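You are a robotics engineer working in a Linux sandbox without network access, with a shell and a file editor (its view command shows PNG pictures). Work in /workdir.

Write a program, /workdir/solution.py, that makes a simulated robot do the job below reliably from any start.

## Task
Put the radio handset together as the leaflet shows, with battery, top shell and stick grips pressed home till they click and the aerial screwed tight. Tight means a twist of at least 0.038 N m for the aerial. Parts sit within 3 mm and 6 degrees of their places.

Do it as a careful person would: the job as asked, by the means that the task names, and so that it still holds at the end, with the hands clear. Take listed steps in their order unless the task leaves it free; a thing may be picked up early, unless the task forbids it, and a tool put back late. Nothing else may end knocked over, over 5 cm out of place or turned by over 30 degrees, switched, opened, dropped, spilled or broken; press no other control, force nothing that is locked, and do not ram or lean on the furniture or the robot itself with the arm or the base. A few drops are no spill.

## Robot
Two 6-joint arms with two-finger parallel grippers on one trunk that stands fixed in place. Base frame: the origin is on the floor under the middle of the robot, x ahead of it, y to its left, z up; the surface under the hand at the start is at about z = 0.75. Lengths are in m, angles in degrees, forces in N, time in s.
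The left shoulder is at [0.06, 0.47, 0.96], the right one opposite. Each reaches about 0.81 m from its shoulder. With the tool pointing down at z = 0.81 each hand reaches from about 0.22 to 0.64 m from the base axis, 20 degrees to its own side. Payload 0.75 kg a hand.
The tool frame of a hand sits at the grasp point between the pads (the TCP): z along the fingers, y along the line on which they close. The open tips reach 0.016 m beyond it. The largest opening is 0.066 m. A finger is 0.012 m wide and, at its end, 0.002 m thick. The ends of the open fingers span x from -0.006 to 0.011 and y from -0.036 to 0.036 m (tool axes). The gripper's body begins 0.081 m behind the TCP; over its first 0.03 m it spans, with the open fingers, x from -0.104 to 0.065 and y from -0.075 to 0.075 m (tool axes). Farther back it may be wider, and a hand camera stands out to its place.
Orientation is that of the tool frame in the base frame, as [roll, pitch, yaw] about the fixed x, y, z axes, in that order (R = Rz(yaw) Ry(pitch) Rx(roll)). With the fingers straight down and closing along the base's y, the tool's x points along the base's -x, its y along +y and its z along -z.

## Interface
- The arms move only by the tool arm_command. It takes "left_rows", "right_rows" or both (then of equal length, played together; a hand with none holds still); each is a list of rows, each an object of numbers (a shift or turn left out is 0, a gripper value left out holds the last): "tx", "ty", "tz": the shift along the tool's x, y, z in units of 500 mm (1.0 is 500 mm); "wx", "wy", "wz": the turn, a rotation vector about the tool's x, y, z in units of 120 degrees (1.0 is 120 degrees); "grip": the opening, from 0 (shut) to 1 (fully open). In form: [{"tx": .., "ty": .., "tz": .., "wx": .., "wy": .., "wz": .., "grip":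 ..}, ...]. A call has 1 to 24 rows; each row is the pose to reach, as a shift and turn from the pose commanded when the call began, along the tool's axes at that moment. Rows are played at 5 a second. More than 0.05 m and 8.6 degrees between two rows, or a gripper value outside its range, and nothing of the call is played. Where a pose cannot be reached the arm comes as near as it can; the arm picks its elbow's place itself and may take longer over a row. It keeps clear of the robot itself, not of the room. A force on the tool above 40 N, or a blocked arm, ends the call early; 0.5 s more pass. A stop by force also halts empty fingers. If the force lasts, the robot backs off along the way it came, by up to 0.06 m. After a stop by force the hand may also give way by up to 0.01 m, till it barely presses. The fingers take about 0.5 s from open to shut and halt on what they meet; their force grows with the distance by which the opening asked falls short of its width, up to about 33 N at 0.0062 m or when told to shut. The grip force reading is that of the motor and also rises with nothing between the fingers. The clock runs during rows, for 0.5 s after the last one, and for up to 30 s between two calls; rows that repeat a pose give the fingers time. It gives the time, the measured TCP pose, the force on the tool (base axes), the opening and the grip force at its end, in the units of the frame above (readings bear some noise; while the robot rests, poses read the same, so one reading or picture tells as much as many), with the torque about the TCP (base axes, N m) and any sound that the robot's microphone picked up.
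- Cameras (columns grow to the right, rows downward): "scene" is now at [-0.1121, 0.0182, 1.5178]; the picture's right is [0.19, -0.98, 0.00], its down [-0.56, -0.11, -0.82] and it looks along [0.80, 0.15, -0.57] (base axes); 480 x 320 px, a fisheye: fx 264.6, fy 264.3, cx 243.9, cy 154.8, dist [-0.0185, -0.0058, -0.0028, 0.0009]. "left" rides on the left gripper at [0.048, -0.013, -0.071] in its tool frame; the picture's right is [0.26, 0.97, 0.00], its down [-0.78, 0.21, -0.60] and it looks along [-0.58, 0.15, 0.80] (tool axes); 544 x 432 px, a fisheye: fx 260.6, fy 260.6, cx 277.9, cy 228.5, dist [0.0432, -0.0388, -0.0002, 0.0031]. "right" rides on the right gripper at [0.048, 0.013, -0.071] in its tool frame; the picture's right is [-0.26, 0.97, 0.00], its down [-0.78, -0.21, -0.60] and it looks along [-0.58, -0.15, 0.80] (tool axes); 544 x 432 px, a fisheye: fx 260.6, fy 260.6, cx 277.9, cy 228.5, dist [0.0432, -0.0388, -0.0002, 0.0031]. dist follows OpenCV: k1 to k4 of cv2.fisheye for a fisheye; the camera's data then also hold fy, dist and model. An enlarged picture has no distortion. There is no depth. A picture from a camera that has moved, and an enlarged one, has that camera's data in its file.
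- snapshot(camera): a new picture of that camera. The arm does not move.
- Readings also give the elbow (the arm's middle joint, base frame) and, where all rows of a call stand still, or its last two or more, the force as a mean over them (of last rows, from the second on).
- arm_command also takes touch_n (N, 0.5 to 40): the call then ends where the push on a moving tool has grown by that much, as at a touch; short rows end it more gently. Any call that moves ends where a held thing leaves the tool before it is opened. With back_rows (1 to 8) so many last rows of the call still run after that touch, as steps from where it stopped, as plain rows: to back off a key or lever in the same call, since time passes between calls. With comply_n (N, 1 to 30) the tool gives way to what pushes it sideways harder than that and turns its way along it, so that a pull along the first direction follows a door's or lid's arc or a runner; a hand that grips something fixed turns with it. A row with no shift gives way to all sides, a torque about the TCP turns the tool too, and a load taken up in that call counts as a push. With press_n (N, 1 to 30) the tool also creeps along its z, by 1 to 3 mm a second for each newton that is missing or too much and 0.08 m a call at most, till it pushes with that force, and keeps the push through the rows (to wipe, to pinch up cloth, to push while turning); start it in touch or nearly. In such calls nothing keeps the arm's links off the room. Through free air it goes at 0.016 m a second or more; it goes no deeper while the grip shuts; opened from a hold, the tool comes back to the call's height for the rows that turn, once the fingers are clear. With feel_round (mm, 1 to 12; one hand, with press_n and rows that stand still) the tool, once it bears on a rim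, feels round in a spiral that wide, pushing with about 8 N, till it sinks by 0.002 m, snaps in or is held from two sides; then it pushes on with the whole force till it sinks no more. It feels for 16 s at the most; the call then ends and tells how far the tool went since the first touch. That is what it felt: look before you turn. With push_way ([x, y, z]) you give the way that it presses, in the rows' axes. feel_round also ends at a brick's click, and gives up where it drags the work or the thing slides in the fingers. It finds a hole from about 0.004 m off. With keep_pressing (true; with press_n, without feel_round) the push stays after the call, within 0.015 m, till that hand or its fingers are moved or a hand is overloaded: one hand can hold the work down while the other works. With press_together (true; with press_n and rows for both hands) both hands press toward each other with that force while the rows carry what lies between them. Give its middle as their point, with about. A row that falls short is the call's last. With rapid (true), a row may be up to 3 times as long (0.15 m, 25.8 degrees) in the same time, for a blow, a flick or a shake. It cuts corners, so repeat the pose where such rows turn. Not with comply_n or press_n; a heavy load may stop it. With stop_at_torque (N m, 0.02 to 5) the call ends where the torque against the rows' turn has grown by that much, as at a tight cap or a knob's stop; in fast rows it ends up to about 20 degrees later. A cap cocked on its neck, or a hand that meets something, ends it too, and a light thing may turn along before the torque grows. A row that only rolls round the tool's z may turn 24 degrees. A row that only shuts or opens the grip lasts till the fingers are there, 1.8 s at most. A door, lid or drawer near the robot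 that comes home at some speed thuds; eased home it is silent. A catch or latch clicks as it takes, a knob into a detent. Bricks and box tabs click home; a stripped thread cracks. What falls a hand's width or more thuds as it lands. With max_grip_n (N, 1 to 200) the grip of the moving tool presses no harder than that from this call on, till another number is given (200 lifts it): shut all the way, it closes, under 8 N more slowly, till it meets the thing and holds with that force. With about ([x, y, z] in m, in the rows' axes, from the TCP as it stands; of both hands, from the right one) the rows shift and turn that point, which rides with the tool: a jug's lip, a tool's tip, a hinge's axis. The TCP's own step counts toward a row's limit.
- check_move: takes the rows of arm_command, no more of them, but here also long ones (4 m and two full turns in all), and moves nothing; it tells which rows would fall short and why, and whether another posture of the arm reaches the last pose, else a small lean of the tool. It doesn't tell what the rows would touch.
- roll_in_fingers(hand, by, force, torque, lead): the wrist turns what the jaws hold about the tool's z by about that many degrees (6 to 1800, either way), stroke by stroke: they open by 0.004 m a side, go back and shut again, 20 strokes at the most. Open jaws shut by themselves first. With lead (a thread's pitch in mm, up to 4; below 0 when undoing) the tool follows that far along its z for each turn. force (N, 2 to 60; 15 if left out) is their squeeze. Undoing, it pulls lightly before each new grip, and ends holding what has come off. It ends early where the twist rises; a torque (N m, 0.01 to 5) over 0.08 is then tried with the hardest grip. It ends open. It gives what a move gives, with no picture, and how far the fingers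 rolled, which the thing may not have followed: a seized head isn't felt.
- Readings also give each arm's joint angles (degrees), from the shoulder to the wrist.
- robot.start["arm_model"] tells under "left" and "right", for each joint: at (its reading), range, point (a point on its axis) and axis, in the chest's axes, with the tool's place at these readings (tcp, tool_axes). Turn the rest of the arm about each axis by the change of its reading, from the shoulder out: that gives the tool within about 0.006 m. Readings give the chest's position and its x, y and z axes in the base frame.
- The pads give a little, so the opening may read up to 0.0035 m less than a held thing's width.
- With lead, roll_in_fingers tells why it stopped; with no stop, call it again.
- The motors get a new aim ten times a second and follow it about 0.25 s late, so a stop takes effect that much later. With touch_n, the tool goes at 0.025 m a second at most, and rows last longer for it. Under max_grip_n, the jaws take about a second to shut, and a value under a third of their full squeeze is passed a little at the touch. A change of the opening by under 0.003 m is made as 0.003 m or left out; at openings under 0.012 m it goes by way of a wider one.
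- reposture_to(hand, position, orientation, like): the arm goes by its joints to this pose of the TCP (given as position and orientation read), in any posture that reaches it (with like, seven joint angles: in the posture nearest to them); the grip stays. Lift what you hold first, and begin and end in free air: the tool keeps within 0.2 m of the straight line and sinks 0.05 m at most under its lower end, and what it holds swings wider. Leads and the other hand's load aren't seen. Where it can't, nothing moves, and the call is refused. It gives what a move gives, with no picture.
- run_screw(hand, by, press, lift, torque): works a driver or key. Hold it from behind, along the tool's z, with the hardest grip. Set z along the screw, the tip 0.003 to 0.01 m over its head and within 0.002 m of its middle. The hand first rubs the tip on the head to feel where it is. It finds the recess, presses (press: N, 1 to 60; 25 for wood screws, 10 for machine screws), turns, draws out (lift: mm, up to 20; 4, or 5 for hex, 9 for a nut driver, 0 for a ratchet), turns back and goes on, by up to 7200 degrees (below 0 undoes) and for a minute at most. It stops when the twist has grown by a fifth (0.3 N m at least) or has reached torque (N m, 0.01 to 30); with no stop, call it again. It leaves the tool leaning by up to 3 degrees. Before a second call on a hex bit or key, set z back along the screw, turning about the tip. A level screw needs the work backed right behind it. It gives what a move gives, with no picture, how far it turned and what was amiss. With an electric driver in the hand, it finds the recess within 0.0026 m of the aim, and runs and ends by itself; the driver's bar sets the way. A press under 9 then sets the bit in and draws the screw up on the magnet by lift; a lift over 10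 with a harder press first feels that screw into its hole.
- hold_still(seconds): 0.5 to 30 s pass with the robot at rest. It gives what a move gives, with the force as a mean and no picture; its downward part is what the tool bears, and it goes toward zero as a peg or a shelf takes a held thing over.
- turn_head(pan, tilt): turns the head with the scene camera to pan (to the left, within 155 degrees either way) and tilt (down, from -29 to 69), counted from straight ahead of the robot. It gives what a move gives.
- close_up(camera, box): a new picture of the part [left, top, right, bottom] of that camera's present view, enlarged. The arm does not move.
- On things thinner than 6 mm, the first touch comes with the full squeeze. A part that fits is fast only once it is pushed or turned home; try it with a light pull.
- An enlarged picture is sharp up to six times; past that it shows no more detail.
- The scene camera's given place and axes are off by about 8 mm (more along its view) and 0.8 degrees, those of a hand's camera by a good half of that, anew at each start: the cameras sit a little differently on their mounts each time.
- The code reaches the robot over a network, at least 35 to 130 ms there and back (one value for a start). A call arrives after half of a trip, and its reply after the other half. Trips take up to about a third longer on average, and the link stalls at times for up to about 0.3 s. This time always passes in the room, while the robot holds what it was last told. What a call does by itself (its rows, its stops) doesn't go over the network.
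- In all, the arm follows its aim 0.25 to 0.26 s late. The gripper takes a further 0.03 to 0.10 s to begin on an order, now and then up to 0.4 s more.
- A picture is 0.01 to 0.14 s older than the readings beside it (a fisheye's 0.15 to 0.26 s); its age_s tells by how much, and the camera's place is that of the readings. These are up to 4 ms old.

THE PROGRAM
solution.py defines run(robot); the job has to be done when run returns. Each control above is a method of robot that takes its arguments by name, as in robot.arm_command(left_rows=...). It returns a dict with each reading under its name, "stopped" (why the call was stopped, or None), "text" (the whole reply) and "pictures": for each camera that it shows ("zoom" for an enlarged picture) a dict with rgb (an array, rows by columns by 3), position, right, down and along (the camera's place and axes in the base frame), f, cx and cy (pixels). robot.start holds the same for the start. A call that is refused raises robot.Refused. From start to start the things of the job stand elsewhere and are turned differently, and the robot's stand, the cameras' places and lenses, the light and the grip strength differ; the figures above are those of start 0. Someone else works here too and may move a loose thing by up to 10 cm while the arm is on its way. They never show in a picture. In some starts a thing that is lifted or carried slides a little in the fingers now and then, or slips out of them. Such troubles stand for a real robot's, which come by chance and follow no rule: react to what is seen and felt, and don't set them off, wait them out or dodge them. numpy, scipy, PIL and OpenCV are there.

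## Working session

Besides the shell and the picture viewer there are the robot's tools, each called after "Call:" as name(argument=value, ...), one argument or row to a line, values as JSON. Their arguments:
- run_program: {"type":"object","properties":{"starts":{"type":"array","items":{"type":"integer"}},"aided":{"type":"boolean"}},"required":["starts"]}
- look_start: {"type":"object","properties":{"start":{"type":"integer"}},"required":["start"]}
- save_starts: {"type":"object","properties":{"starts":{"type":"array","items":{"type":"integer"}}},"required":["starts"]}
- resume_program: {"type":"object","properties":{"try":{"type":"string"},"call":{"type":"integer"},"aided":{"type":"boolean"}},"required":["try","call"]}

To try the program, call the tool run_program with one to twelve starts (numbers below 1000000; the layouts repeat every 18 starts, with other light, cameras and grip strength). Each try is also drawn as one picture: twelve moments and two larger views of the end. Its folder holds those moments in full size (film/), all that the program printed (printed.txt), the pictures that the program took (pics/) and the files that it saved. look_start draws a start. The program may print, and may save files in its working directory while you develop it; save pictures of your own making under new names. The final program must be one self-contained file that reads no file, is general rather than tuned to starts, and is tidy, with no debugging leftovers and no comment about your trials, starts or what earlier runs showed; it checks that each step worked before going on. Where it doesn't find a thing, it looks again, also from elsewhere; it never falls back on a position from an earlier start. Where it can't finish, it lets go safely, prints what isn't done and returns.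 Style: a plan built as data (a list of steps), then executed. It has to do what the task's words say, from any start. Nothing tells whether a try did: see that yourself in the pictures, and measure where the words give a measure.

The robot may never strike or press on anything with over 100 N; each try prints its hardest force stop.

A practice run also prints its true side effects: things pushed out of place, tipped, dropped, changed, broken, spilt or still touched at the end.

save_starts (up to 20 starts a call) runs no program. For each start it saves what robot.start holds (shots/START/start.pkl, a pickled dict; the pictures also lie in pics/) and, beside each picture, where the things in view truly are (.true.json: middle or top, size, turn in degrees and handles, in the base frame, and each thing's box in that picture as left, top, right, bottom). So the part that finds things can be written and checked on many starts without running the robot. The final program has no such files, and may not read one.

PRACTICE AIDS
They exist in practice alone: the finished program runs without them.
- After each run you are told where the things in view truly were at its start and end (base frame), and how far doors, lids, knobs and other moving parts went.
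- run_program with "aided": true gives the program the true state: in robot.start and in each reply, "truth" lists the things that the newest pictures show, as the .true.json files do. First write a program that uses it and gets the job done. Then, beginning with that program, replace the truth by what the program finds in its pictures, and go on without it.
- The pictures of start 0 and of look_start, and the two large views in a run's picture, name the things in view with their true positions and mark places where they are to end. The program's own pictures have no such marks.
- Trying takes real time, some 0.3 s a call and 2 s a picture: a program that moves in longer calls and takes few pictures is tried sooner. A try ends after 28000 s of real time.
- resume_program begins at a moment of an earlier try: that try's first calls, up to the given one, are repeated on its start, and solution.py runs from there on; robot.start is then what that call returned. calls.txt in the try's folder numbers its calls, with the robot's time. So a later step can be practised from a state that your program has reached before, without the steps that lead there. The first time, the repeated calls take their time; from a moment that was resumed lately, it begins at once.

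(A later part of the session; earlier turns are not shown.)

```bash
cd /workdir/dev; cat job.py
```

```text
from world import *


# ---------------------------------------------------------------- the plan

@dataclass
class Step:
    """One step of the leaflet. Lengths are in mm."""
    part: str
    action: str             # lay, click or screw
    seat: tuple             # where the middle of the part's underside belongs, in the lower shell's axes
    entry: float            # how far over the seat the part first meets the handset
    top: tuple = None       # where the fingertips press or turn it, in its own axes
    spread: float = 0.0     # how far apart the fingertips are then
    aside: float = 0.0      # how far aside a part is first held that would hide the handset

    @property
    def place(self):
        return pose(np.array(self.seat) * MM)

    @property
    def slack(self):
        """How far over its seat a part that is home may seem to be."""
        return min(0.55 * self.entry, 2.5) * MM


PLAN = [
    Step("battery", "click", (0, 48.5, 3.2), 4.1, (0, -2, 17), 10),
    Step("circuit board", "lay", (0, -21, 10.8), 5.9),
    Step("lamp button", "lay", (0, -21, 14.9), 6.2),
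    Step("top shell", "click", (0, 0, 13.7), 9.3, (0, -21, 13.6), 36, 45),
    Step("first stick grip", "click", (0, 2, 32), 8, (0, 0, 18), 3),
    Step("second stick grip", "click", (0, -44, 32), 8, (0, 0, 18), 3),
    Step("aerial", "lay", (0, -69, 31.5), 4),
    Step("aerial", "screw", (0, -69, 28.5), 2.8, (0, 0, 113.3), 18),
]


# ---------------------------------------------------------------- handling

DITHERS = np.array([(0, 0, 0), (0, 0, 0), (1, 0, 0), (-1, 0, 0), (0, 1, 0), (0, -1, 0), (0, 0, 0), (0, 0, 0)]) * 0.6 * MM
TIP = np.array([3.2, 0, 17]) * MM
ON_AXIS = np.array([0, 0, 9.5]) * MM
BEAD = bead_shape()
THREAD, STROKES = 4 * 360, (240,) * 6 + (120,) * 4


def raised(T, height):
    return shifted(T, height * UP)


def astray(part, seat, T):
    """How far the part at pose T is beside and over its seat, and by how many degrees it is turned."""
    off = gap(seat, T)
    angle = math.acos(min(seat[:3, 2] @ T[:3, 2], 1)) if part.is_round else np.linalg.norm(off[3:])
    return np.linalg.norm(off[:2]), off[2], math.degrees(angle)


class Hand:
    """An arm at work on the bench."""

    def __init__(self, arm, bench):
        self.arm, self.bench = arm, bench
        self.rest = pose((0.23, 0.49 if arm.side == "left" else -0.49, 1.05), DOWN)
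        self.part = self.held = None
        self.handset = None

    # ------------------------------------------------------------ moving

    def travel(self, goal, lowest=0.0, learn=True):
        arm = self.arm
        points = np.r_[BODY, finger_points(arm.opening), carry(self.held, self.part.cloud) if self.part else np.zeros((0, 3))]
        if not arm.follow(route(arm, goal, self.bench.relief(self.part), points, lowest), learn):
            raise Failure("the arm was stopped on its way")

    def go(self, goal, pace=0.3):
        if not self.arm.follow(self.arm.line(goal, pace)):
            raise Failure("the arm was stopped on its way")

    def close_in(self, goal, point, tolerance):
        for _ in range(3):
            if np.linalg.norm(self.arm.miss(goal, point)) > tolerance:
                self.arm.nudge(goal, point)

    def park(self):
        if np.linalg.norm(gap(self.arm.tool, self.rest)[:3]) > 0.05:
            self.travel(self.rest, 0.95, learn=False)
        self.arm.anchor()

    def postures(self, target, spin):
        """Turns of the tool that lean more and more toward the shoulder, with the last joint at about spin."""
        outward = unit((target - self.arm.linkage.shoulder) * (1, 1, 0))
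        heading = math.degrees(math.atan2(outward[1], outward[0]))
        return [rpy(yaw=heading) @ rpy(0, -lean, 0) @ rpy(yaw=spin) @ DOWN for lean in range(0, 50, 2)]

    def overhead(self, target, point, spin=0):
        """The cost and the tool's pose for bringing a point of the tool frame to the target as upright as can be."""
        tools = np.array([pose(target - R @ point, R) for R in self.postures(target, spin)])
        costs = strain(self.arm, tools) + strain(self.arm, raised(np.eye(4), 0.015) @ tools) + (np.arange(len(tools)) / 4) ** 2
        return costs.min(), tools[costs.argmin()]

    def viewpoint(self, target, distance, spin=0, slant=-0.35):
        """The easiest pose for the arm from which its camera has the target in view."""
        point = carry(self.arm.mount, distance * unit((0, slant, 1)))
        tools = np.array([pose(target - R @ point, R) for R in self.postures(target, spin)])
        return tools[(strain(self.arm, tools) + 0.04 * np.arange(len(tools))).argmin()]

    # ------------------------------------------------------------ looking

    def screens(self):
        """What the hand hides from its own camera."""
        tool = self.arm.tool
        return [(fingers_shape(self.arm.reading("width") + 0.001), tool, 0.001)] + ([(self.part.shape, tool @ self.held, 0.001)] if self.part else [])

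    def calibrate(self):
        """Find where the camera sits from the fingers, and the errors of the arm's readings from views of the handset."""
        arm, bench = self.arm, self.bench
        arm.opening, shots = 0.03, []
        for spin, distance in ((0, 0.24), (75, 0.2), (-75, 0.2), (0, 0.18)):
            self.travel(self.viewpoint(carry(bench.fixture, (0, 0, 0.01)), distance, spin), 0.93)
            if not arm.sightings:
                self.find_fingers()
            shot = arm.look(carry(bench.fixture, block((-0.06, 0.06), (-0.11, 0.11), (0,))), 20)
            seen, share, _ = locate(bench.handset(), bench.fixture, [shot], self.screens(), 0.035, (-5, -2.5, 0, 2.5, 5), (0.94, 1, 1.06), belief(20, 4))
            if share > 0.4:
                arm.calibrate(seen, bench.fixture)
                shot.T = bench.fixture @ inv(seen) @ shot.T
                shots.append(shot)
        if len(arm.sightings) < 2:
            raise Failure("the hand's camera does not find the handset")
        arm.wood, self.handset = wood_colour(shots, bench.fixture), bench.fixture

    def find_fingers(self):
        arm = self.arm
        fingers, tool = fingers_shape(arm.reading("width")), arm.tool
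        shot = arm.look(carry(tool, fingers.points), 25)
        seen, share, _ = locate(fingers, tool, [shot], reach=0.012, stiffness=belief(5, 0.4))
        if share > 0.4:
            arm.mount = inv(seen) @ shot.T

    def scan(self, part, spot):
        """Look for the part round a spot of the table."""
        self.travel(self.viewpoint(spot, 0.26), 0.95)
        shot = self.arm.look(spot + block((-0.12, 0.12), (-0.12, 0.12), (0,)))
        self.bench.find(part, [shot], self.arm.look)

    def sight(self, part, guess, reach):
        """Where the hand's camera sees a part that lies near the guess."""
        shot = self.arm.look(carry(guess, part.corners), 12 + 2000 * reach)
        stands = abs(guess[2, 2]) > 0.999
        rolls = (0,) if part.is_round and stands else (-6, 0, 6) if stands or part.overhangs or reach < 0.01 else range(-24, 25, 8)
        stiffness = about_vertical(belief((15, 15, 6), 0.2 if stands and not part.overhangs else 3, 15), guess)
        seen, share, _ = locate(part.shape, guess, [shot], self.screens(), reach, rolls, (0.94, 1, 1.06), stiffness)
        rivals = self.bench.sightings(part, [shot], self.bench.ground()) if reach > 0.01 and len(part.rests) > 1 else []
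        for score, T in rivals[:1]:
            if score > max(0.45, share * 0.9) and T[:3, 2] @ seen[:3, 2] < 0.9:
                part.pose = part.squared(levelled(part, T))
                raise Failure(f"the {part.name} lies otherwise than it seemed")
        if part.is_round and abs(part.pose[2, 3] - seen[2, 3]) < 0.005:
            seen = slid(seen if stands else part.squared(seen), shot.T[:3, 3], 0.6 * (part.pose[2, 3] - seen[2, 3]))
        if share + min(shows(part, seen, shot), 0.3) < 0.7:
            part.pose = None
            raise Failure(f"the {part.name} is not where it was")
        if back_to_front(part, seen, shot):
            part.pose = part.reversed(seen)
            raise Failure(f"the {part.name} lies the other way round")
        return seen

    def regard(self, shots):
        """Find where the held part is in the fingers. A round part looks much the same nearer or farther, so it keeps its distance unless it has slid."""
        part, tool, fingers = self.part, self.arm.tool, self.screens()[:1]
        guess = tool @ self.held
        fit = locate(part.shape, guess, shots, fingers, 0.004, stiffness=belief((1, 2, 2), 3))
        if part.is_round:
            steady = locate(part.shape, guess, shots, fingers, 0.002, stiffness=across_sight(guess, shots[0], 0.5))
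            fit = steady if steady[1] > fit[1] - 0.1 else fit
        if fit[1] < (0.42 if part.is_round else 0.55):
            swings = [tool @ pose(PAD, rpy(0, angle)) @ pose(-PAD) @ self.held for angle in (0, -10, 10, -22, 22)]
            swung = max((locate(part.shape, T, shots, fingers, 0.012, stiffness=belief((1, 6, 6), 8)) for T in swings), key=lambda f: f[1])
            fit = swung if swung[1] > fit[1] + 0.08 else fit
        if fit[1] < 0.3 or not self.holding():
            raise Failure(f"the {part.name} has slipped in the fingers")
        self.held = inv(tool) @ fit[0]

    def find_handset(self, shot, screens, point, reach, without=None):
        """Update where the handset is, near a point of it, unless it is all but hidden. The shell has the last word, not its blocks."""
        bench, level = self.bench, self.bench.fixture[:3, :3]
        whole, shell = bench.handset(without), bench.handset(without, blocks=False)
        guess = pose(carry(self.handset, point) - level @ point, level)
        if len(seen_edges(whole, guess, shot, screens)[0]) < 100:
            seen, share, _ = locate(whole, self.handset, [shot], screens, 0.002, stiffness=belief((1, 1, 0.3), 0.03, 0.1))
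            self.handset = seen if share > 0.55 else self.handset
            return
        for reach in (reach, 0.02):
            seen = locate(whole, guess, [shot], screens, reach, stiffness=belief(5, 0.03, 0.5))[0]
            seen, share, _ = refine(whole, seen, [shot], screens, guess, belief(5, 0.7), (2.5, 1.2, 0.9))
            if share > 0.4:
                self.handset = refine(shell, seen, [shot], screens + [(bench.blocks, seen, 0)], seen, belief((0.5, 0.5, 0.05), 0.03, 0.3), (2, 1.2, 0.9))[0]
                return
        raise Failure("the hand's camera does not find the handset")

    def look_at_seat(self, part, step, T):
        """A picture of the seat and of the lower end of the part at pose T, and for a tall part another of all of it."""
        low = part.corners[:, 2] < 0.04
        around = carry(self.handset @ step.place, block((-0.04, 0.04), (-0.045, 0.045), (0,)))
        near = self.arm.look(np.r_[carry(T, part.corners[low]), around], 10)
        return [near] if low.all() else [near, self.arm.look(carry(T, part.corners), 10)]

    def watch(self, step, reach=0.003):
        """Find the held part in the fingers and the handset under it. Returns how far astray the part is."""
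        arm = self.arm
        shots = self.look_at_seat(self.part, step, arm.tool @ self.held)
        self.regard(shots)
        self.find_handset(shots[0], self.screens(), step.place[:3, 3], reach)
        return astray(self.part, self.handset @ step.place, arm.tool @ self.held)

    def check(self, part, step):
        """How far astray the part is that lies in or near its seat."""
        seat = self.handset @ step.place
        shots = self.look_at_seat(part, step, seat)
        self.find_handset(shots[0], self.screens() + [(part.shape, seat, 0.001)], step.place[:3, 3], 0.006, part)
        seat, screens = self.handset @ step.place, self.screens() + [(self.bench.handset(part), self.handset, -0.0005)]
        seen, share, _ = locate(part.shape, seat, shots, screens, 0.006, stiffness=belief((0.1, 0.1, 4) if part.is_round else 3, 3))
        return astray(part, seat, seen) if share > 0.35 and not back_to_front(part, seen, shots[0]) else (np.inf,) * 3

    def inspect(self, part, step, spin=0):
        """Check the part from the side."""
        self.travel(self.viewpoint(carry(self.bench.fixture @ step.place, part.centre), 0.17, spin, 0.1), 0.9)
        return self.check(part, step)

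    # ------------------------------------------------------------ carrying

    def holding(self):
        return self.part is not None and self.arm.reading("width") > 0.0012

    def pick(self, part, move):
        arm = self.arm
        hold, height = inv(part.pose) @ move.pick, approach_height(part, part.pose)
        arm.opening = pick_opening(part)
        self.travel(raised(move.pick, height), 0.93)
        seen = self.sight(part, part.pose, 0.02)
        for lower in (height - 0.018, 0.015) if height > 0.06 else (height - 0.018,):
            self.go(raised(seen @ hold, lower), 0.4)
            seen = self.sight(part, seen, 0.005)
        self.go(seen @ hold, 0.25)
        self.close_in(seen @ hold, PAD, 0.0012)
        if not -0.005 < arm.grip(0) - part.width * MM < 0.002:
            part.pose = None
            arm.grip(pick_opening(part))
            raise Failure(f"the fingers did not close on the {part.name}")
        self.part, self.held, part.pose = part, inv(arm.tool) @ seen, seen
        if part.is_round:
            across = self.held[1, :3]
            self.held = self.held @ pose(R=about(2, math.atan2(across[1], across[0])))
        self.go(raised(arm.tool, height))

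    def tool_for(self, goal):
        """The tool's pose that brings the held part to the goal; a round part keeps its turn about its axis."""
        if self.part.is_round:
            now = self.arm.tool @ self.held
            goal = pose(goal[:3, 3], turn(np.cross(now[:3, 2], goal[:3, 2])) @ now[:3, :3])
        tool = goal @ inv(self.held)
        room = self.bench.relief(self.part).room(tool, finger_points(self.arm.reading("width")), 0)
        if room < -0.003 or not np.isfinite(strain(self.arm, tool)) or abs(self.arm.joints_for(tool)[5] - self.arm.q[5]) > 1:
            raise Failure(f"the {self.part.name} is held too awkwardly")
        return tool

    def release(self):
        part, arm = self.part, self.arm
        part.pose = part.squared(arm.tool @ self.held)
        arm.grip(release_opening(part))
        self.part = self.held = None
        self.go(raised(arm.tool, approach_height(part, part.pose)))

    def set_down(self, goal, place):
        """Lower the held part onto the board with the tool at place. It comes to rest at goal."""
        arm, part = self.arm, self.part
        self.travel(raised(place, 0.02))
        self.regard([arm.look(carry(arm.tool @ self.held, part.corners), 20)])
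        point = carry(self.held, part.centre)
        tool = raised(place, self.bench.fixture[2, 3] - carry(place @ self.held, part.corners)[:, 2].min())
        self.go(raised(tool, 0.004))
        arm.lower(point, 0.0015 - arm.miss(tool, point)[2])
        self.release()
        part.pose = goal

    def put_aside(self):
        """Set the held part down on the board, just as it is held."""
        part, relief = self.part, self.bench.relief(self.part)
        rests = rest_poses(part, self.bench.fixture, relief)
        found = [grasps(self.arm, part, inv(self.held)[None], T, relief, 0.04, release_opening(part)) for T in rests]
        cost, goal, place = min(((c[0], T, tools[0]) for T, (c, tools) in zip(rests, found)), key=lambda f: f[0], default=(np.inf,) * 3)
        if not np.isfinite(cost):
            raise Failure(f"there is no room to set the {part.name} down")
        self.set_down(goal, place)

    def drop_low(self):
        """Let go of whatever is held, just over the near side of the board."""
        arm = self.arm
        tool = self.overhead(carry(self.bench.fixture, (-0.09, 0, 0)), TIP)[1]
        points = np.r_[finger_points(arm.opening), carry(self.held, self.part.cloud)]
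        self.travel(raised(tool, 0.004 - self.bench.relief(self.part).room(tool, points, 1)))
        self.release()

    def clear_away(self):
        """Leave things safe after a failure, and take the hand out of the way."""
        arm, part = self.arm, self.part
        arm.relax()
        for let_go in (self.put_aside, self.drop_low):
            with contextlib.suppress(Failure):
                if self.holding():
                    let_go()
        if part:
            part.pose, self.part, self.held = None, None, None
        if arm.opening < 0.003:
            arm.grip(arm.reading("width") + 0.012)
        for _ in range(3):
            with contextlib.suppress(Failure):
                self.park()

    # ------------------------------------------------------------ fitting

    def push_till_click(self, point, forces):
        """Bear down harder and harder until it clicks or the hand gives way."""
        arm, q, clicks = self.arm, self.arm.q, self.arm.rig.clicks
        for force in forces:
            if not arm.push(q, point, [force] * 3) or arm.rig.clicks > clicks or arm.miss(arm.tool_at(q), point)[2] > 0.005:
                break
        arm.relax()

    def insert(self, step, move):
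        """Bring the held part into its seat. Returns whether it clicked."""
        arm, entry, clicks = self.arm, step.entry * MM, self.arm.rig.clicks
        if step.aside:
            self.travel(raised(move.place, entry + 0.03) @ pose((0, -math.copysign(step.aside * MM, arm.mount[1, 3]), 0)))
            self.watch(step, 0.012)
        self.travel(raised(move.place, entry + 0.02))
        for height, reach in ((0.008, 0.012), (0.004, 0.004)):
            self.watch(step, reach)
            self.go(raised(self.tool_for(self.handset @ step.place), entry + height))
        for dither in DITHERS:
            self.watch(step)
            goal, point = shifted(self.tool_for(self.handset @ step.place), dither), self.held[:3, 3]
            arm.steer(raised(goal, entry - 0.0005), point, 0.0004)
            arm.lower(point, -arm.miss(raised(goal, entry - 0.003), point)[2])
            if arm.miss(goal, point)[2] < 0.0015 - entry:
                arm.push(arm.q, point, [6, 9, 9])
            if arm.miss(goal, point)[2] > 0.0012 - entry:
                arm.nudge(goal, point, False)
            beside, over, _ = self.watch(step)
            if beside < 0.002 and over < entry - 0.0015 or beside < 0.0012 and step.action == "click":
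                if arm.rig.clicks == clicks:
                    self.push_till_click(point, range(16, 37, 4) if step.action == "click" else (8,))
                beside, over, _ = self.watch(step)
                if arm.rig.clicks > clicks or beside < 0.002 and over < entry - (0.0015 if step.action == "click" else 0.003):
                    return arm.rig.clicks > clicks
            if self.part.is_round:
                self.held = inv(arm.tool) @ slid(arm.tool @ self.held, arm.camera[:3, 3], 0.7 * np.clip(entry - over, -0.003, 0.003))
            self.go(raised(self.tool_for(self.handset @ step.place), entry + 0.004))
        raise Failure(f"the {self.part.name} does not go into its place")

    def press_home(self, part, step):
        """Press on a part that lies in its guides with the fingertips. Returns whether it clicked."""
        arm, clicks = self.arm, self.arm.rig.clicks
        holds = np.array([pose(np.array(step.top) * MM, rpy(lean) @ rpy(yaw=side) @ DOWN) @ pose(-TIP) for side in (-90, 90) for lean in range(-30, 31, 5)])
        costs, tools = grasps(arm, part, holds, self.handset @ step.place, self.bench.relief(part), 0.02, step.spread * MM, True)
        hold, arm.opening = inv(self.handset @ step.place) @ tools[costs.argmin()], step.spread * MM
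        self.travel(raised(tools[costs.argmin()], 0.025))
        over = min(self.check(part, step)[1], step.entry * MM)
        ready = raised(self.handset @ step.place @ hold, over + 0.003)
        self.go(ready, 0.25)
        self.close_in(ready, TIP, 0.001)
        arm.lower(TIP, 0.004)
        self.push_till_click(TIP, range(12, 41, 4))
        self.go(raised(arm.tool, 0.04))
        return arm.rig.clicks > clicks

    def find_bead(self, guess, reach, stroke):
        """Where the aerial's bead is: the crossing of the lines of sight to it from both ends of a stroke."""
        arm, across, feet = self.arm, np.zeros((3, 3)), np.zeros(3)
        for angle in (stroke / 2, -stroke / 2):
            arm.spin(angle)
            shot = arm.look(guess + (reach + 0.006) * block(*[(-1, 1)] * 3), 0)
            seen, share, _ = locate(BEAD, pose(guess), [shot], self.screens(), reach, stiffness=across_sight(pose(guess), shot, 10))
            if share < 0.35:
                raise Failure("the top of the aerial is not to be seen")
            sight = unit(seen[:3, 3] - shot.T[:3, 3])
            flat = np.eye(3) - np.outer(sight, sight)
            across, feet = across + flat, feet + flat @ seen[:3, 3]
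        return np.linalg.solve(across, feet)

    def straddle(self, step, rise):
        """Bring the open fingers down on both sides of the bead, which is about rise over its place. Returns where it is."""
        arm, bead = self.arm, carry(self.handset @ step.place, np.array(step.top) * MM) + rise * UP
        arm.opening = step.spread * MM
        self.travel(raised(self.overhead(bead, ON_AXIS, STROKES[0] / 2)[1], 0.02))
        bead = self.find_bead(bead, 0.009, STROKES[0])
        self.go(shifted(arm.tool, bead - carry(arm.tool, ON_AXIS)), 0.25)
        return bead

    def stroke(self, step, bead, angle):
        """Take the bead on the last joint's axis and turn it. Once it is tight, the fingers slip round it. Returns where it is."""
        arm, bead = self.arm, self.find_bead(bead, 0.005, angle)
        goal = shifted(arm.tool, bead - carry(arm.tool, ON_AXIS))
        if abs(arm.miss(goal, ON_AXIS)[2]) > 0.002:
            arm.lower(ON_AXIS, -arm.miss(goal, ON_AXIS)[2], True)
        arm.steer(goal, ON_AXIS, 0.0008)
        gripped = arm.grip(0) > 0.0036 and arm.spin(angle / 2, 12) and arm.reading("width") > 0.0036
        arm.grip(step.spread * MM)
        if not gripped:
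            raise Failure("the fingers have lost the top of the aerial")
        return bead


# ---------------------------------------------------------------- the job

class Job:
    ATTEMPTS = 8

    def __init__(self, robot):
        self.rig = Rig(robot)
        self.bench = Bench(self.rig)
        self.hands = {arm: Hand(arm, self.bench) for arm in self.rig.arms}
        self.clicked, self.presses, self.strokes = set(), 0, 0

    def prepare(self):
        """Take the hands out of the view and find the board."""
        for hand in self.hands.values():
            hand.arm.follow(hand.arm.line(hand.rest), False)
        self.park()
        if not any(self.bench.find_fixture(pan, tilt) for pan, tilt in ((0, 52), (8, 46), (-8, 57), (0, 40))):
            raise Failure("the board with the lower shell is not to be found")

    def park(self, but=None):
        for hand in self.hands.values():
            if hand is not but:
                hand.park()

    def ready(self, hand):
        self.park(but=hand)
        if hand.handset is None:
            hand.calibrate()
        return hand

    def nearest(self, target):
        """The hand that gets over the target most easily."""
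        return self.ready(min(self.hands.values(), key=lambda hand: hand.overhead(target, ON_AXIS)[0] + (hand.handset is None)))

    def find(self, part):
        """Look for the part with the head, then farther out, then with the hands."""
        bench = self.bench
        self.park()
        bench.survey()
        if part.pose is None:
            bench.find(part, bench.outskirts(), bench.look)
        for y in (0, -0.18, 0.18, -0.36):
            for x in (0.05, -0.13):
                if part.pose is None:
                    spot = carry(bench.fixture, (x, y, 0))
                    self.nearest(spot).scan(part, spot)
        if part.pose is None:
            raise Failure(f"the {part.name} is not to be found")

    def bring(self, part, step):
        """Carry the part to its seat, if need be by way of rests on the board. Returns the hand that is over it.
        A part that lies there already is left, unless it has withstood two presses."""
        bench, seat = self.bench, self.bench.fixture @ step.place
        for _ in range(4):
            self.find(part)
            if np.linalg.norm(carry(part.pose, part.centre) - carry(seat, part.centre)) < 0.015 and self.presses < 2:
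                hand = self.nearest(seat[:3, 3])
                beside, over, angle = hand.inspect(part, step)
                if beside < 0.002 and over < (step.entry * MM if step.action == "click" else step.slack) and angle < 7:
                    return hand
            move = next_move(self.rig.arms, part, seat, step.entry * MM, bench.fixture, bench.relief(part))
            if move is None:
                part.pose = None
                raise Failure(f"no hand can take the {part.name} where it lies")
            hand = self.ready(self.hands[move.arm])
            hand.pick(part, move)
            self.presses = 0
            if move.last:
                clicks = self.rig.clicks
                try:
                    hand.insert(step, move)
                finally:
                    if self.rig.clicks > clicks:
                        self.clicked.add(part)
                hand.release()
                return hand
            hand.set_down(move.goal, move.place)
        raise Failure(f"the {part.name} cannot be brought to its place")

    def confirm(self, hand, part, step):
        """Make sure by sight that the part is in its seat, from up to three sides."""
        for spin in (None, 0, 70):
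            beside, over, angle = hand.check(part, step) if spin is None else hand.inspect(part, step, spin)
            if beside < 0.002 and -0.004 < over < step.slack and angle < 4:
                return self.bench.seat(part, step.place)
        part.pose = None
        raise Failure(f"the {part.name} does not sit in its place")

    def lay(self, part, step):
        self.confirm(self.bring(part, step), part, step)

    def click(self, part, step):
        hand = self.nearest(carry(self.bench.fixture, step.place[:3, 3])) if part in self.clicked else self.bring(part, step)
        if part not in self.clicked and not hand.press_home(part, step):
            self.presses += 1
            raise Failure(f"the {part.name} does not click home")
        self.clicked.add(part)
        self.confirm(hand, part, step)

    def screw(self, part, step):
        """Turn the part down its four turns of thread, and on, so that the fingers slip round it in the last strokes."""
        if part not in self.bench.seated:
            self.lay(part, PLAN[PLAN.index(step) - 1])
        hand = self.nearest(carry(self.bench.fixture @ step.place, np.array(step.top) * MM))
        try:
            bead = hand.straddle(step, step.entry * MM * max(1 - sum(STROKES[:self.strokes]) / THREAD, 0))
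        except Failure:
            if not self.strokes:
                del self.bench.seated[part]
            raise
        for angle in STROKES[min(self.strokes % len(STROKES), len(STROKES) - 2):]:
            bead = hand.stroke(step, bead, angle)
            self.strokes += 1
        hand.arm.spin(0)
        hand.go(raised(hand.arm.tool, 0.025))
        self.confirm(hand, part, step)

    def carry_out(self, step):
        """Do one step, beginning it anew after each failure. Returns what went wrong last, if it stays undone."""
        for _ in range(self.ATTEMPTS):
            try:
                return getattr(self, step.action)(self.bench.parts[step.part], step)
            except Failure as failure:
                trouble = str(failure)
                print(f"{step.action} {step.part}: {trouble}")
                for hand in self.hands.values():
                    hand.clear_away()
        return trouble


def run(robot):
    job, remaining = Job(robot), list(PLAN)
    try:
        job.prepare()
        while remaining and not job.carry_out(remaining[0]):
            remaining.pop(0)
        for hand in job.hands.values():
            hand.clear_away()
    except Failure as failure:
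        print(failure)
    print("Not done: " + ", ".join(f"{step.action} {step.part}" for step in remaining) if remaining else "The handset is put together.")
```

```bash
cd /workdir/dev; cat world.py; cat dbg.py
```

```text
from plan import *


# ---------------------------------------------------------------- finding things

WOODS = [(1, 1, 1), (0.7, 0.63, 0.39), (0.85, 0.65, 0.48)]


def block(xs, ys, zs):
    return np.array([(x, y, z) for x in xs for y in ys for z in zs])


def wood_colour(shots, fixture):
    """The colour that the board has in these pictures of one camera."""
    spots = carry(fixture, block(np.linspace(-0.13, 0.11, 25), np.linspace(-0.25, 0.25, 50), (0,)))
    colours = np.concatenate([shot.sample(shot.project(spots)[None])[0][shot.inside(shot.project(spots))] for shot in shots])
    return np.median(colours[colours[:, 1] >= np.median(colours[:, 1]) * 0.75], axis=0)


def tinted(shot, tint, glare=1.15):
    """Where the picture has this tint, lit or in shade. What is more than glare times as bright as a wood is not that wood."""
    shares = shot.smooth / shot.wood
    hue, brightness = unit(shares), np.linalg.norm(shares, axis=-1)
    rivals = np.max([hue @ unit(wood) * (brightness < glare * np.linalg.norm(wood)) for wood in WOODS], axis=0)
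    least = min((1 + (unit(WOODS) @ unit(tint)).max()) / 2, 0.98)
    least, darkest, brightest = (0.97, 0.27, 1.5) if max(tint) < 0.5 else (np.maximum(rivals, least), 0.13, 2)
    brightness = brightness / np.linalg.norm(tint)
    return (hue @ unit(tint) > least) & (brightness > darkest) & (brightness < brightest)


def landed(part, T, eye, ground):
    """The pose at which the part meets the ground when it is slid along the line of sight."""
    sight = unit(carry(T, part.middle) - eye)
    trials = pose(R=T[:3, :3]) + np.zeros((200, 1, 1))
    trials[:, :3, 3] = T[:3, 3] + np.linspace(-0.06, 0.04, 200)[:, None] * sight
    in_view = np.cumprod(ground.room(trials, part.centre[None], 0) > 0)
    return trials[np.argmax(np.arange(200) * in_view * (ground.room(trials, part.cloud, 0) > 0))]


def levelled(part, T):
    """The pose without a small tilt, which a part that lies flat cannot have."""
    up = T[2, :3]
    rest = max((rpy(*rest)[2] for rest in part.rests), key=lambda axis: axis @ up)
    lying = rest if abs(rest[2]) > 0.5 or not part.is_round else np.r_[unit(up[:2]) * np.linalg.norm(rest[:2]), rest[2]]
    if lying @ up < math.cos(math.radians(3.5 if part.overhangs else 10)):
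        return T
    return T @ pose(part.centre, turn(np.cross(lying, up))) @ pose(-part.centre)


def grid_over(part, T, shot):
    """Pixels that cover the part at pose T, and the area that each stands for."""
    corners = shot.project(carry(T, part.corners))
    low, high = np.maximum(corners.min(0), 0), np.minimum(corners.max(0), shot.size - 1)
    pitch = max(1, int(math.sqrt(np.prod(np.maximum(high - low, 0)) / 1500) + 0.5))
    pixels = np.stack(np.meshgrid(*[np.arange(int(a), b, pitch, dtype=int) for a, b in zip(low, high)]), -1).reshape(-1, 2)
    return pixels[part.coloured(T, shot, pixels)], pitch ** 2


def shows(part, T, shot):
    """The share of the part at pose T that has its colour in the picture."""
    pixels, _ = grid_over(part, T, shot)
    return tinted(shot, part.tint)[pixels[:, 1], pixels[:, 0]].mean() if len(pixels) > 10 else 0.0


def back_to_front(part, T, shot):
    """Whether the part's blanks lie at the other end than they would at pose T."""
    if part.is_round:
        return False
    colour, both, shares = tinted(shot, part.tint), (T, part.reversed(T)), []
    for one, other in (both, both[::-1]):
        pixels, _ = grid_over(part, one, shot)
        pixels = pixels[~part.coloured(other, shot, pixels)]
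        shares.append(colour[pixels[:, 1], pixels[:, 0]].sum() / (len(pixels) + 10))
    return shares[1] > shares[0] + 0.12


def overlap(part, T, shot, patch):
    """How well the part at pose T matches a patch of its colour, from 0 to 1."""
    pixels, area = grid_over(part, T, shot)
    common = patch[pixels[:, 1], pixels[:, 0]].sum() * area
    return common / max(len(pixels) * area + patch.sum() - common, 1)


def patches(part, shot, ground):
    """The patches of the part's colour that could be the part."""
    scale = shot.f / (shot.T[2, 3] - TABLE) * abs(shot.T[2, 2])
    taken = np.zeros(shot.rgb.shape[:2], bool)
    for glare in (1.15, np.inf):
        mask = tinted(shot, part.tint, glare) & ~taken
        joined = cv2.morphologyEx(mask.astype(np.uint8), cv2.MORPH_CLOSE, np.ones((2 * int(0.002 * scale) + 1,) * 2))
        count, labels, stats, centres = cv2.connectedComponentsWithStats(joined)
        for k in range(1, count):
            spot = shot.on_level(centres[k], TABLE + 0.022)
            area = stats[k, cv2.CC_STAT_AREA] * (np.linalg.norm(spot - shot.T[:3, 3]) / shot.f) ** 2
            if 0.25 < area / part.area < 2 and ground.within_bounds(spot):
                taken |= labels == k
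                yield mask & (labels == k)


def identify(part, shot, patch, ground):
    """The score and pose of the part's best fit to a patch. In doubt, the part stands upright."""
    def scored(T, share, _):
        return share * overlap(part, T, shot, patch) * (1.0 if T[2, 2] > 0.9 else 0.87), T

    eye, spot = shot.T[:3, 3], shot.on_level(np.argwhere(patch).mean(0)[::-1], TABLE + 0.022)
    stiffness, fits = belief(3, 6 if part.overhangs else 2, 10), []
    for attitudes in part.attitudes:
        guesses = []
        for R in attitudes:
            T = landed(part, pose(spot - R @ part.centre, R), eye, ground)
            pixels, _ = grid_over(part, T, shot)
            if len(pixels):
                guesses.append(shifted(T, spot - shot.on_level(pixels.mean(0), TABLE + 0.022)))
        guesses = sorted(guesses, key=lambda T: -overlap(part, T, shot, patch))[:2 if fits and not part.is_round else 4]
        tried = [scored(*refine(part.shape, T, [shot], stiffness=stiffness, scales=scales)) for T in guesses for scales in ((4, 2, 1), (2, 1))]
        if tried and not fits and not part.is_round:
            best = max(tried, key=lambda f: f[0])[1]
            tried += [scored(*locate(part.shape, T, [shot], reach=0.014, rolls=(-4, 0, 4), stiffness=stiffness, keep=2)) for T in (best, part.reversed(best))]
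        fits += tried
    score, T = max(fits, key=lambda f: f[0], default=(0.0, None))
    return score, T if T is None else landed(part, T, eye, ground)


def fallen(part, shot, patch, ground):
    """The score and pose of a slender part that lies with its body in the patch, from the edges that lead away from there."""
    spot = shot.on_level(np.argwhere(patch).mean(0)[::-1], TABLE + 0.022)
    lying, near = pose(R=rpy(*part.rests[1])) @ pose(-part.centre), np.linspace(-0.006, 0.006, 9)
    guess = sweep(Shape().add(part.shape, lying), shot, spot[0] + near, spot[1] + near, spot[2], range(0, 360, 2)) @ lying
    T, share, _ = refine(part.shape, guess, [shot], stiffness=belief(3, 6), scales=(4, 2, 1))
    whole = shot.inside(shot.project(carry(T, part.corners))).all()
    return whole * share * min(3 * overlap(part, T, shot, patch), 0.8), landed(part, T, shot.T[:3, 3], ground)


class Bench:
    """What is where on the table. The lower shell, as the head camera finds it, fixes the frame for both arms."""

    def __init__(self, rig):
        self.rig, self.parts, self.seated = rig, loose_parts(), {}
        self.board, self.pegs, self.blocks, self.shell, self.leaflet = board_shape(), pegs_shape(), blocks_shape(), lower_shell_shape(), []
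        self.head = self.fixture = self.wood = None
        self.correction = np.eye(4)

    def handset(self, without=None, blocks=True):
        """The shape of the handset as far as it is put together."""
        shape = Shape().add(self.shell, np.eye(4))
        for part, place in self.seated.items():
            if part is not without:
                shape.add(part.shape, place)
        return shape.add(self.blocks, np.eye(4)) if blocks else shape

    def look(self, points, margin=0):
        picture = self.rig.enlarge("scene", self.head, points, margin)
        return Shot(picture, self.correction @ camera_pose(picture), self.wood)

    def halves(self, fixture):
        return [self.look(carry(fixture, block((-0.2, 0.2), ys, (0,)))) for ys in ((-0.08, 0.36), (-0.42, 0.06))]

    def outskirts(self):
        return [self.look(block(xs, (y, y + 0.35), (TABLE,))) for xs in ((0.2, 0.5), (0.45, 0.75)) for y in (-0.62, -0.32, -0.02, 0.28)]

    def find_fixture(self, pan, tilt):
        """Find the board and the leaflet with the head turned this way."""
        self.rig.call("turn_head", pan=pan, tilt=tilt)
        self.head, self.correction = camera_pose(self.rig.call("snapshot", camera="scene")["pictures"]["scene"]), np.eye(4)
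        wide, height = self.look(block((0.2, 0.75), (-0.5, 0.7), (TABLE, 1.0))), TABLE + BOARD_HEIGHT * MM
        T = sweep(self.board, wide, np.arange(0.27, 0.6, 0.006), np.arange(-0.25, 0.25, 0.006), height, range(-30, 31, 3))
        T = locate(self.board, T, [wide], stiffness=belief(12, 1, 3))[0]
        both = self.handset().add(self.board, np.eye(4))
        T, share, _ = locate(both, T, self.halves(T), reach=0.07, ranges=(0.97, 1, 1.03), stiffness=belief(20, 1, 3), keep=4)
        if share < 0.5:
            return False
        eye = wide.T[:3, 3]
        upright = pose(eye, turn(np.cross(T[:3, 2], UP))) @ pose(-eye)
        self.correction = pose((height - (upright @ T)[2, 3]) * UP) @ upright
        self.fixture, wide.T = self.correction @ T, self.correction @ wide.T
        self.wood, shape = wood_colour([wide], self.fixture), leaflet_shape()
        xs, ys = self.fixture[0, 3] + np.arange(0.18, 0.36, 0.006), self.fixture[1, 3] + np.arange(0.2, 0.55, 0.006)
        self.leaflet = [(shape, sweep(shape, wide, xs, ys, TABLE, range(-16, 17, 2)))]
        return True

    def ground(self):
        return Relief([(self.board, self.fixture), (self.handset(), self.fixture)], self.fixture)

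    def loose(self):
        return [part for part in self.parts.values() if part not in self.seated]

    def relief(self, without=None):
        things = [(shape, self.fixture) for shape in (self.board, self.pegs, self.handset(without))] + self.leaflet
        return Relief(things + [(p.shape, p.pose) for p in self.loose() if p is not without and p.pose is not None], self.fixture)

    def sightings(self, part, shots, ground, fit=identify):
        """Scores and poses of what may be the part, best first, leaving out what is known to be another part."""
        others = np.array([carry(p.pose, p.centre) for p in self.parts.values() if p is not part and p.pose is not None
                           and (p not in self.seated or unit(p.tint) @ unit(part.tint) > 0.97)]).reshape(-1, 3)
        found = []
        for shot in shots:
            eye = shot.T[:3, 3]
            for score, T in (fit(part, shot, patch, ground) for patch in patches(part, shot, ground)):
                if score > 0.15 and (np.linalg.norm(np.cross(others - eye, unit(carry(T, part.centre) - eye)), axis=1) > 0.009).all():
                    found.append((score, T))
        return sorted(found, key=lambda f: -f[0])

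    def find(self, part, shots, look):
        """Find the part in the pictures and confirm it in a closer one."""
        ground, part.pose = self.ground(), None
        for fit in (identify, fallen) if part.slender else (identify,):
            for _, rough in self.sightings(part, shots, ground, fit)[:3]:
                for score, T in self.sightings(part, [look(carry(rough, part.corners), 5)], ground, fit):
                    if score > 0.4 and np.linalg.norm(carry(T, part.centre) - carry(rough, part.centre)) < 0.04:
                        part.pose = part.squared(levelled(part, T))
                        return True
        return False

    def survey(self):
        """Find every loose part that is not where it was last seen."""
        shots = self.halves(self.fixture)
        for part in self.loose():
            if part.pose is not None and max(shows(part, part.pose, shot) for shot in shots) < 0.4:
                part.pose = None
        for part in self.loose():
            if part.pose is None:
                self.find(part, shots, self.look)

    def seat(self, part, place):
        part.pose, self.seated[part] = self.fixture @ place, place
import pickle,time,sys,traceback
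np.set_printoptions(precision=1,suppress=True,linewidth=200)
FITS=[]; OUT=open('log.txt','w'); RIG=[None]
def say(*a): print('%6.1f'%(RIG[0].readings['time'] if RIG[0] else 0),*a,file=OUT,flush=True)
def g6(A,B): return gap(A,B)*([1e3]*3+[57.3]*3)
def pack(s): return {k:(list(v) if isinstance(v,list) else v) for k,v in vars(s).items()}
_locate=locate
def locate(shape,T,shots,screens=(),*a,**k):
    r=_locate(shape,T,shots,screens,*a,**k); who=sys._getframe(1).f_code.co_name
    s=shots[0]; FITS.append(dict(who=who,shape=pack(shape),guess=T,fit=r[0],share=r[1],screens=[(pack(a),b,c) for a,b,c in screens],rgb=cv2.imencode('.png',s.rgb)[1],f=s.f,cx=s.centre[0],cy=s.centre[1],T=s.T.copy(),time=RIG[0].readings['time']))
    if who not in('regard','find_handset','<listcomp>'): say('  fit',len(FITS)-1,who,'%.2f'%r[1],g6(T,r[0]))
    return r
_call=Rig.call
def call(self,name,**k):
    RIG[0]=self; r=_call(self,name,**k)
    extra=[l for l in r['text'].split('\n') if any(w in l.lower() for w in('sound','click','thud','crack','stop','short','heard','roll')) and 'stops so far' not in l]
    if extra: say('  TEXT',name,' / '.join(extra)[:500])
    return r
Rig.call=call
def wrap(cls,name,f):
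    old=getattr(cls,name)
    def new(self,*a,**k):
        r=old(self,*a,**k); f(self,r,*a,**k); return r
    setattr(cls,name,new)
def before(cls,name,f):
    old=getattr(cls,name)
    def new(self,*a,**k):
        f(self,*a,**k); return old(self,*a,**k)
    setattr(cls,name,new)
def truth(*names):
    if 'truth' not in RIG[0].readings: return
    T=RIG[0].call('snapshot',camera='scene')['truth']; T=T['things'] if isinstance(T,dict) else T
    say('  TRUTH',[(o['name'][:6],o['centre'],o.get('yaw'),o.get('tilt')) for o in T if any(n[-6:] in o['name'] for n in names)])
A3=lambda r:'%.1f %.1f %.1f'%(r[0]*1e3,r[1]*1e3,r[2])
wrap(Arm,'nudge',lambda s,r,T,p,*a:say('    n' if not a else '    d',s.miss(T,p)*1e3))
wrap(Arm,'push',lambda s,r,q,p,f:say('    push',f[-1],r,(carry(s.tool,p)-carry(s.tool_at(q),p))*1e3,'F',np.array(s.reading('wrist_force'))))
wrap(Arm,'grip',lambda s,r,o,**k:o or say('  grip %.1f -> %.1f  %.1f N'%(o*1e3,r*1e3,s.reading('grip_force'))))
wrap(Hand,'watch',lambda s,r,st,*a:say('  watch',len(FITS)-2,'%.2f %.2f'%(FITS[-2]['share'],FITS[-1]['share']),FITS[-1]['who'][:4],g6(s.handset@st.place,s.arm.tool@s.held),'in hand',s.held[:3,3]*1e3))
wrap(Hand,'check',lambda s,r,*a:say('  CHECK',A3(r),'handset %.2f'%FITS[-2]['share']))
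wrap(Bench,'find',lambda s,r,p,*a:say(' find',p.name,r and ((inv(s.fixture)@p.pose)[:3,3]*1e3,Rotation.from_matrix(p.pose[:3,:3]).as_euler('xyz',degrees=True))))
lean=lambda T:'%.0f'%np.degrees(np.arccos(np.clip(-T[2,2],-1,1)))
before(Hand,'pick',lambda s,p,m:say(' MOVE',s.arm.side,m.last,'%.1f'%m.cost,'lean',lean(m.pick),lean(m.place)))
for n in('set_down','put_aside','drop_low','press_home','scan','inspect','straddle','calibrate'): before(Hand,n,lambda s,*a,n=n:say(' >>',n,s.arm.side))
wrap(Hand,'straddle',lambda s,r,*a:(say('  lean',lean(s.arm.tool),np.degrees(s.arm.q)),truth('aerial'))); wrap(Hand,'stroke',lambda s,r,*a:truth('aerial','lower shell'))
wrap(Hand,'find_bead',lambda s,r,*a:say('  bead',(inv(s.handset)@np.r_[r,1])[:3]*1e3,'off',(r-carry(s.arm.tool,ON_AXIS))*1e3))
before(Job,'carry_out',lambda s,st:say('=====',st.action,st.part,'cpu %.0f'%time.process_time()))
wrap(Arm,'spin',lambda s,r,an,*a:a and (say('    spun to %.0f w %.1f'%(np.degrees(s.q[5]),s.reading('width')*1e3),np.array(s.reading('wrist_force'))),truth('aerial','lower shell')))
wrap(Bench,'seat',lambda s,r,p,*a:truth(p.name,'lower shell'))
_init=Failure.__init__
def _f(self,*a): _init(self,*a); say('  FAILURE',*a,'@',sys._getframe(1).f_code.co_name,sys._getframe(2).f_code.co_name,sys._getframe(3).f_code.co_name)
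Failure.__init__=_f
_follow=Arm.follow
def follow(s,path,free=True):
    q=s.q; r=_follow(s,path,free)
    say('      J',s.side[0],'plan',(path[-1]-q)*1e3,'err',(s.q-path[-1])*1e3,'b',s.bias*1e3,'f',s.friction*1e3,int(free)); return r
Arm.follow=follow
wrap(Arm,'lower',lambda s,r,p,dd,*a:say('    lower %.1f short %.1f'%(dd*1e3,r*1e3)))
_run=run
def run(robot):
    try: _run(robot)
    except Exception: say(traceback.format_exc()[-1200:]); print('CRASH')
    finally: pickle.dump(dict(fits=FITS),open('log.pkl','wb'))
```

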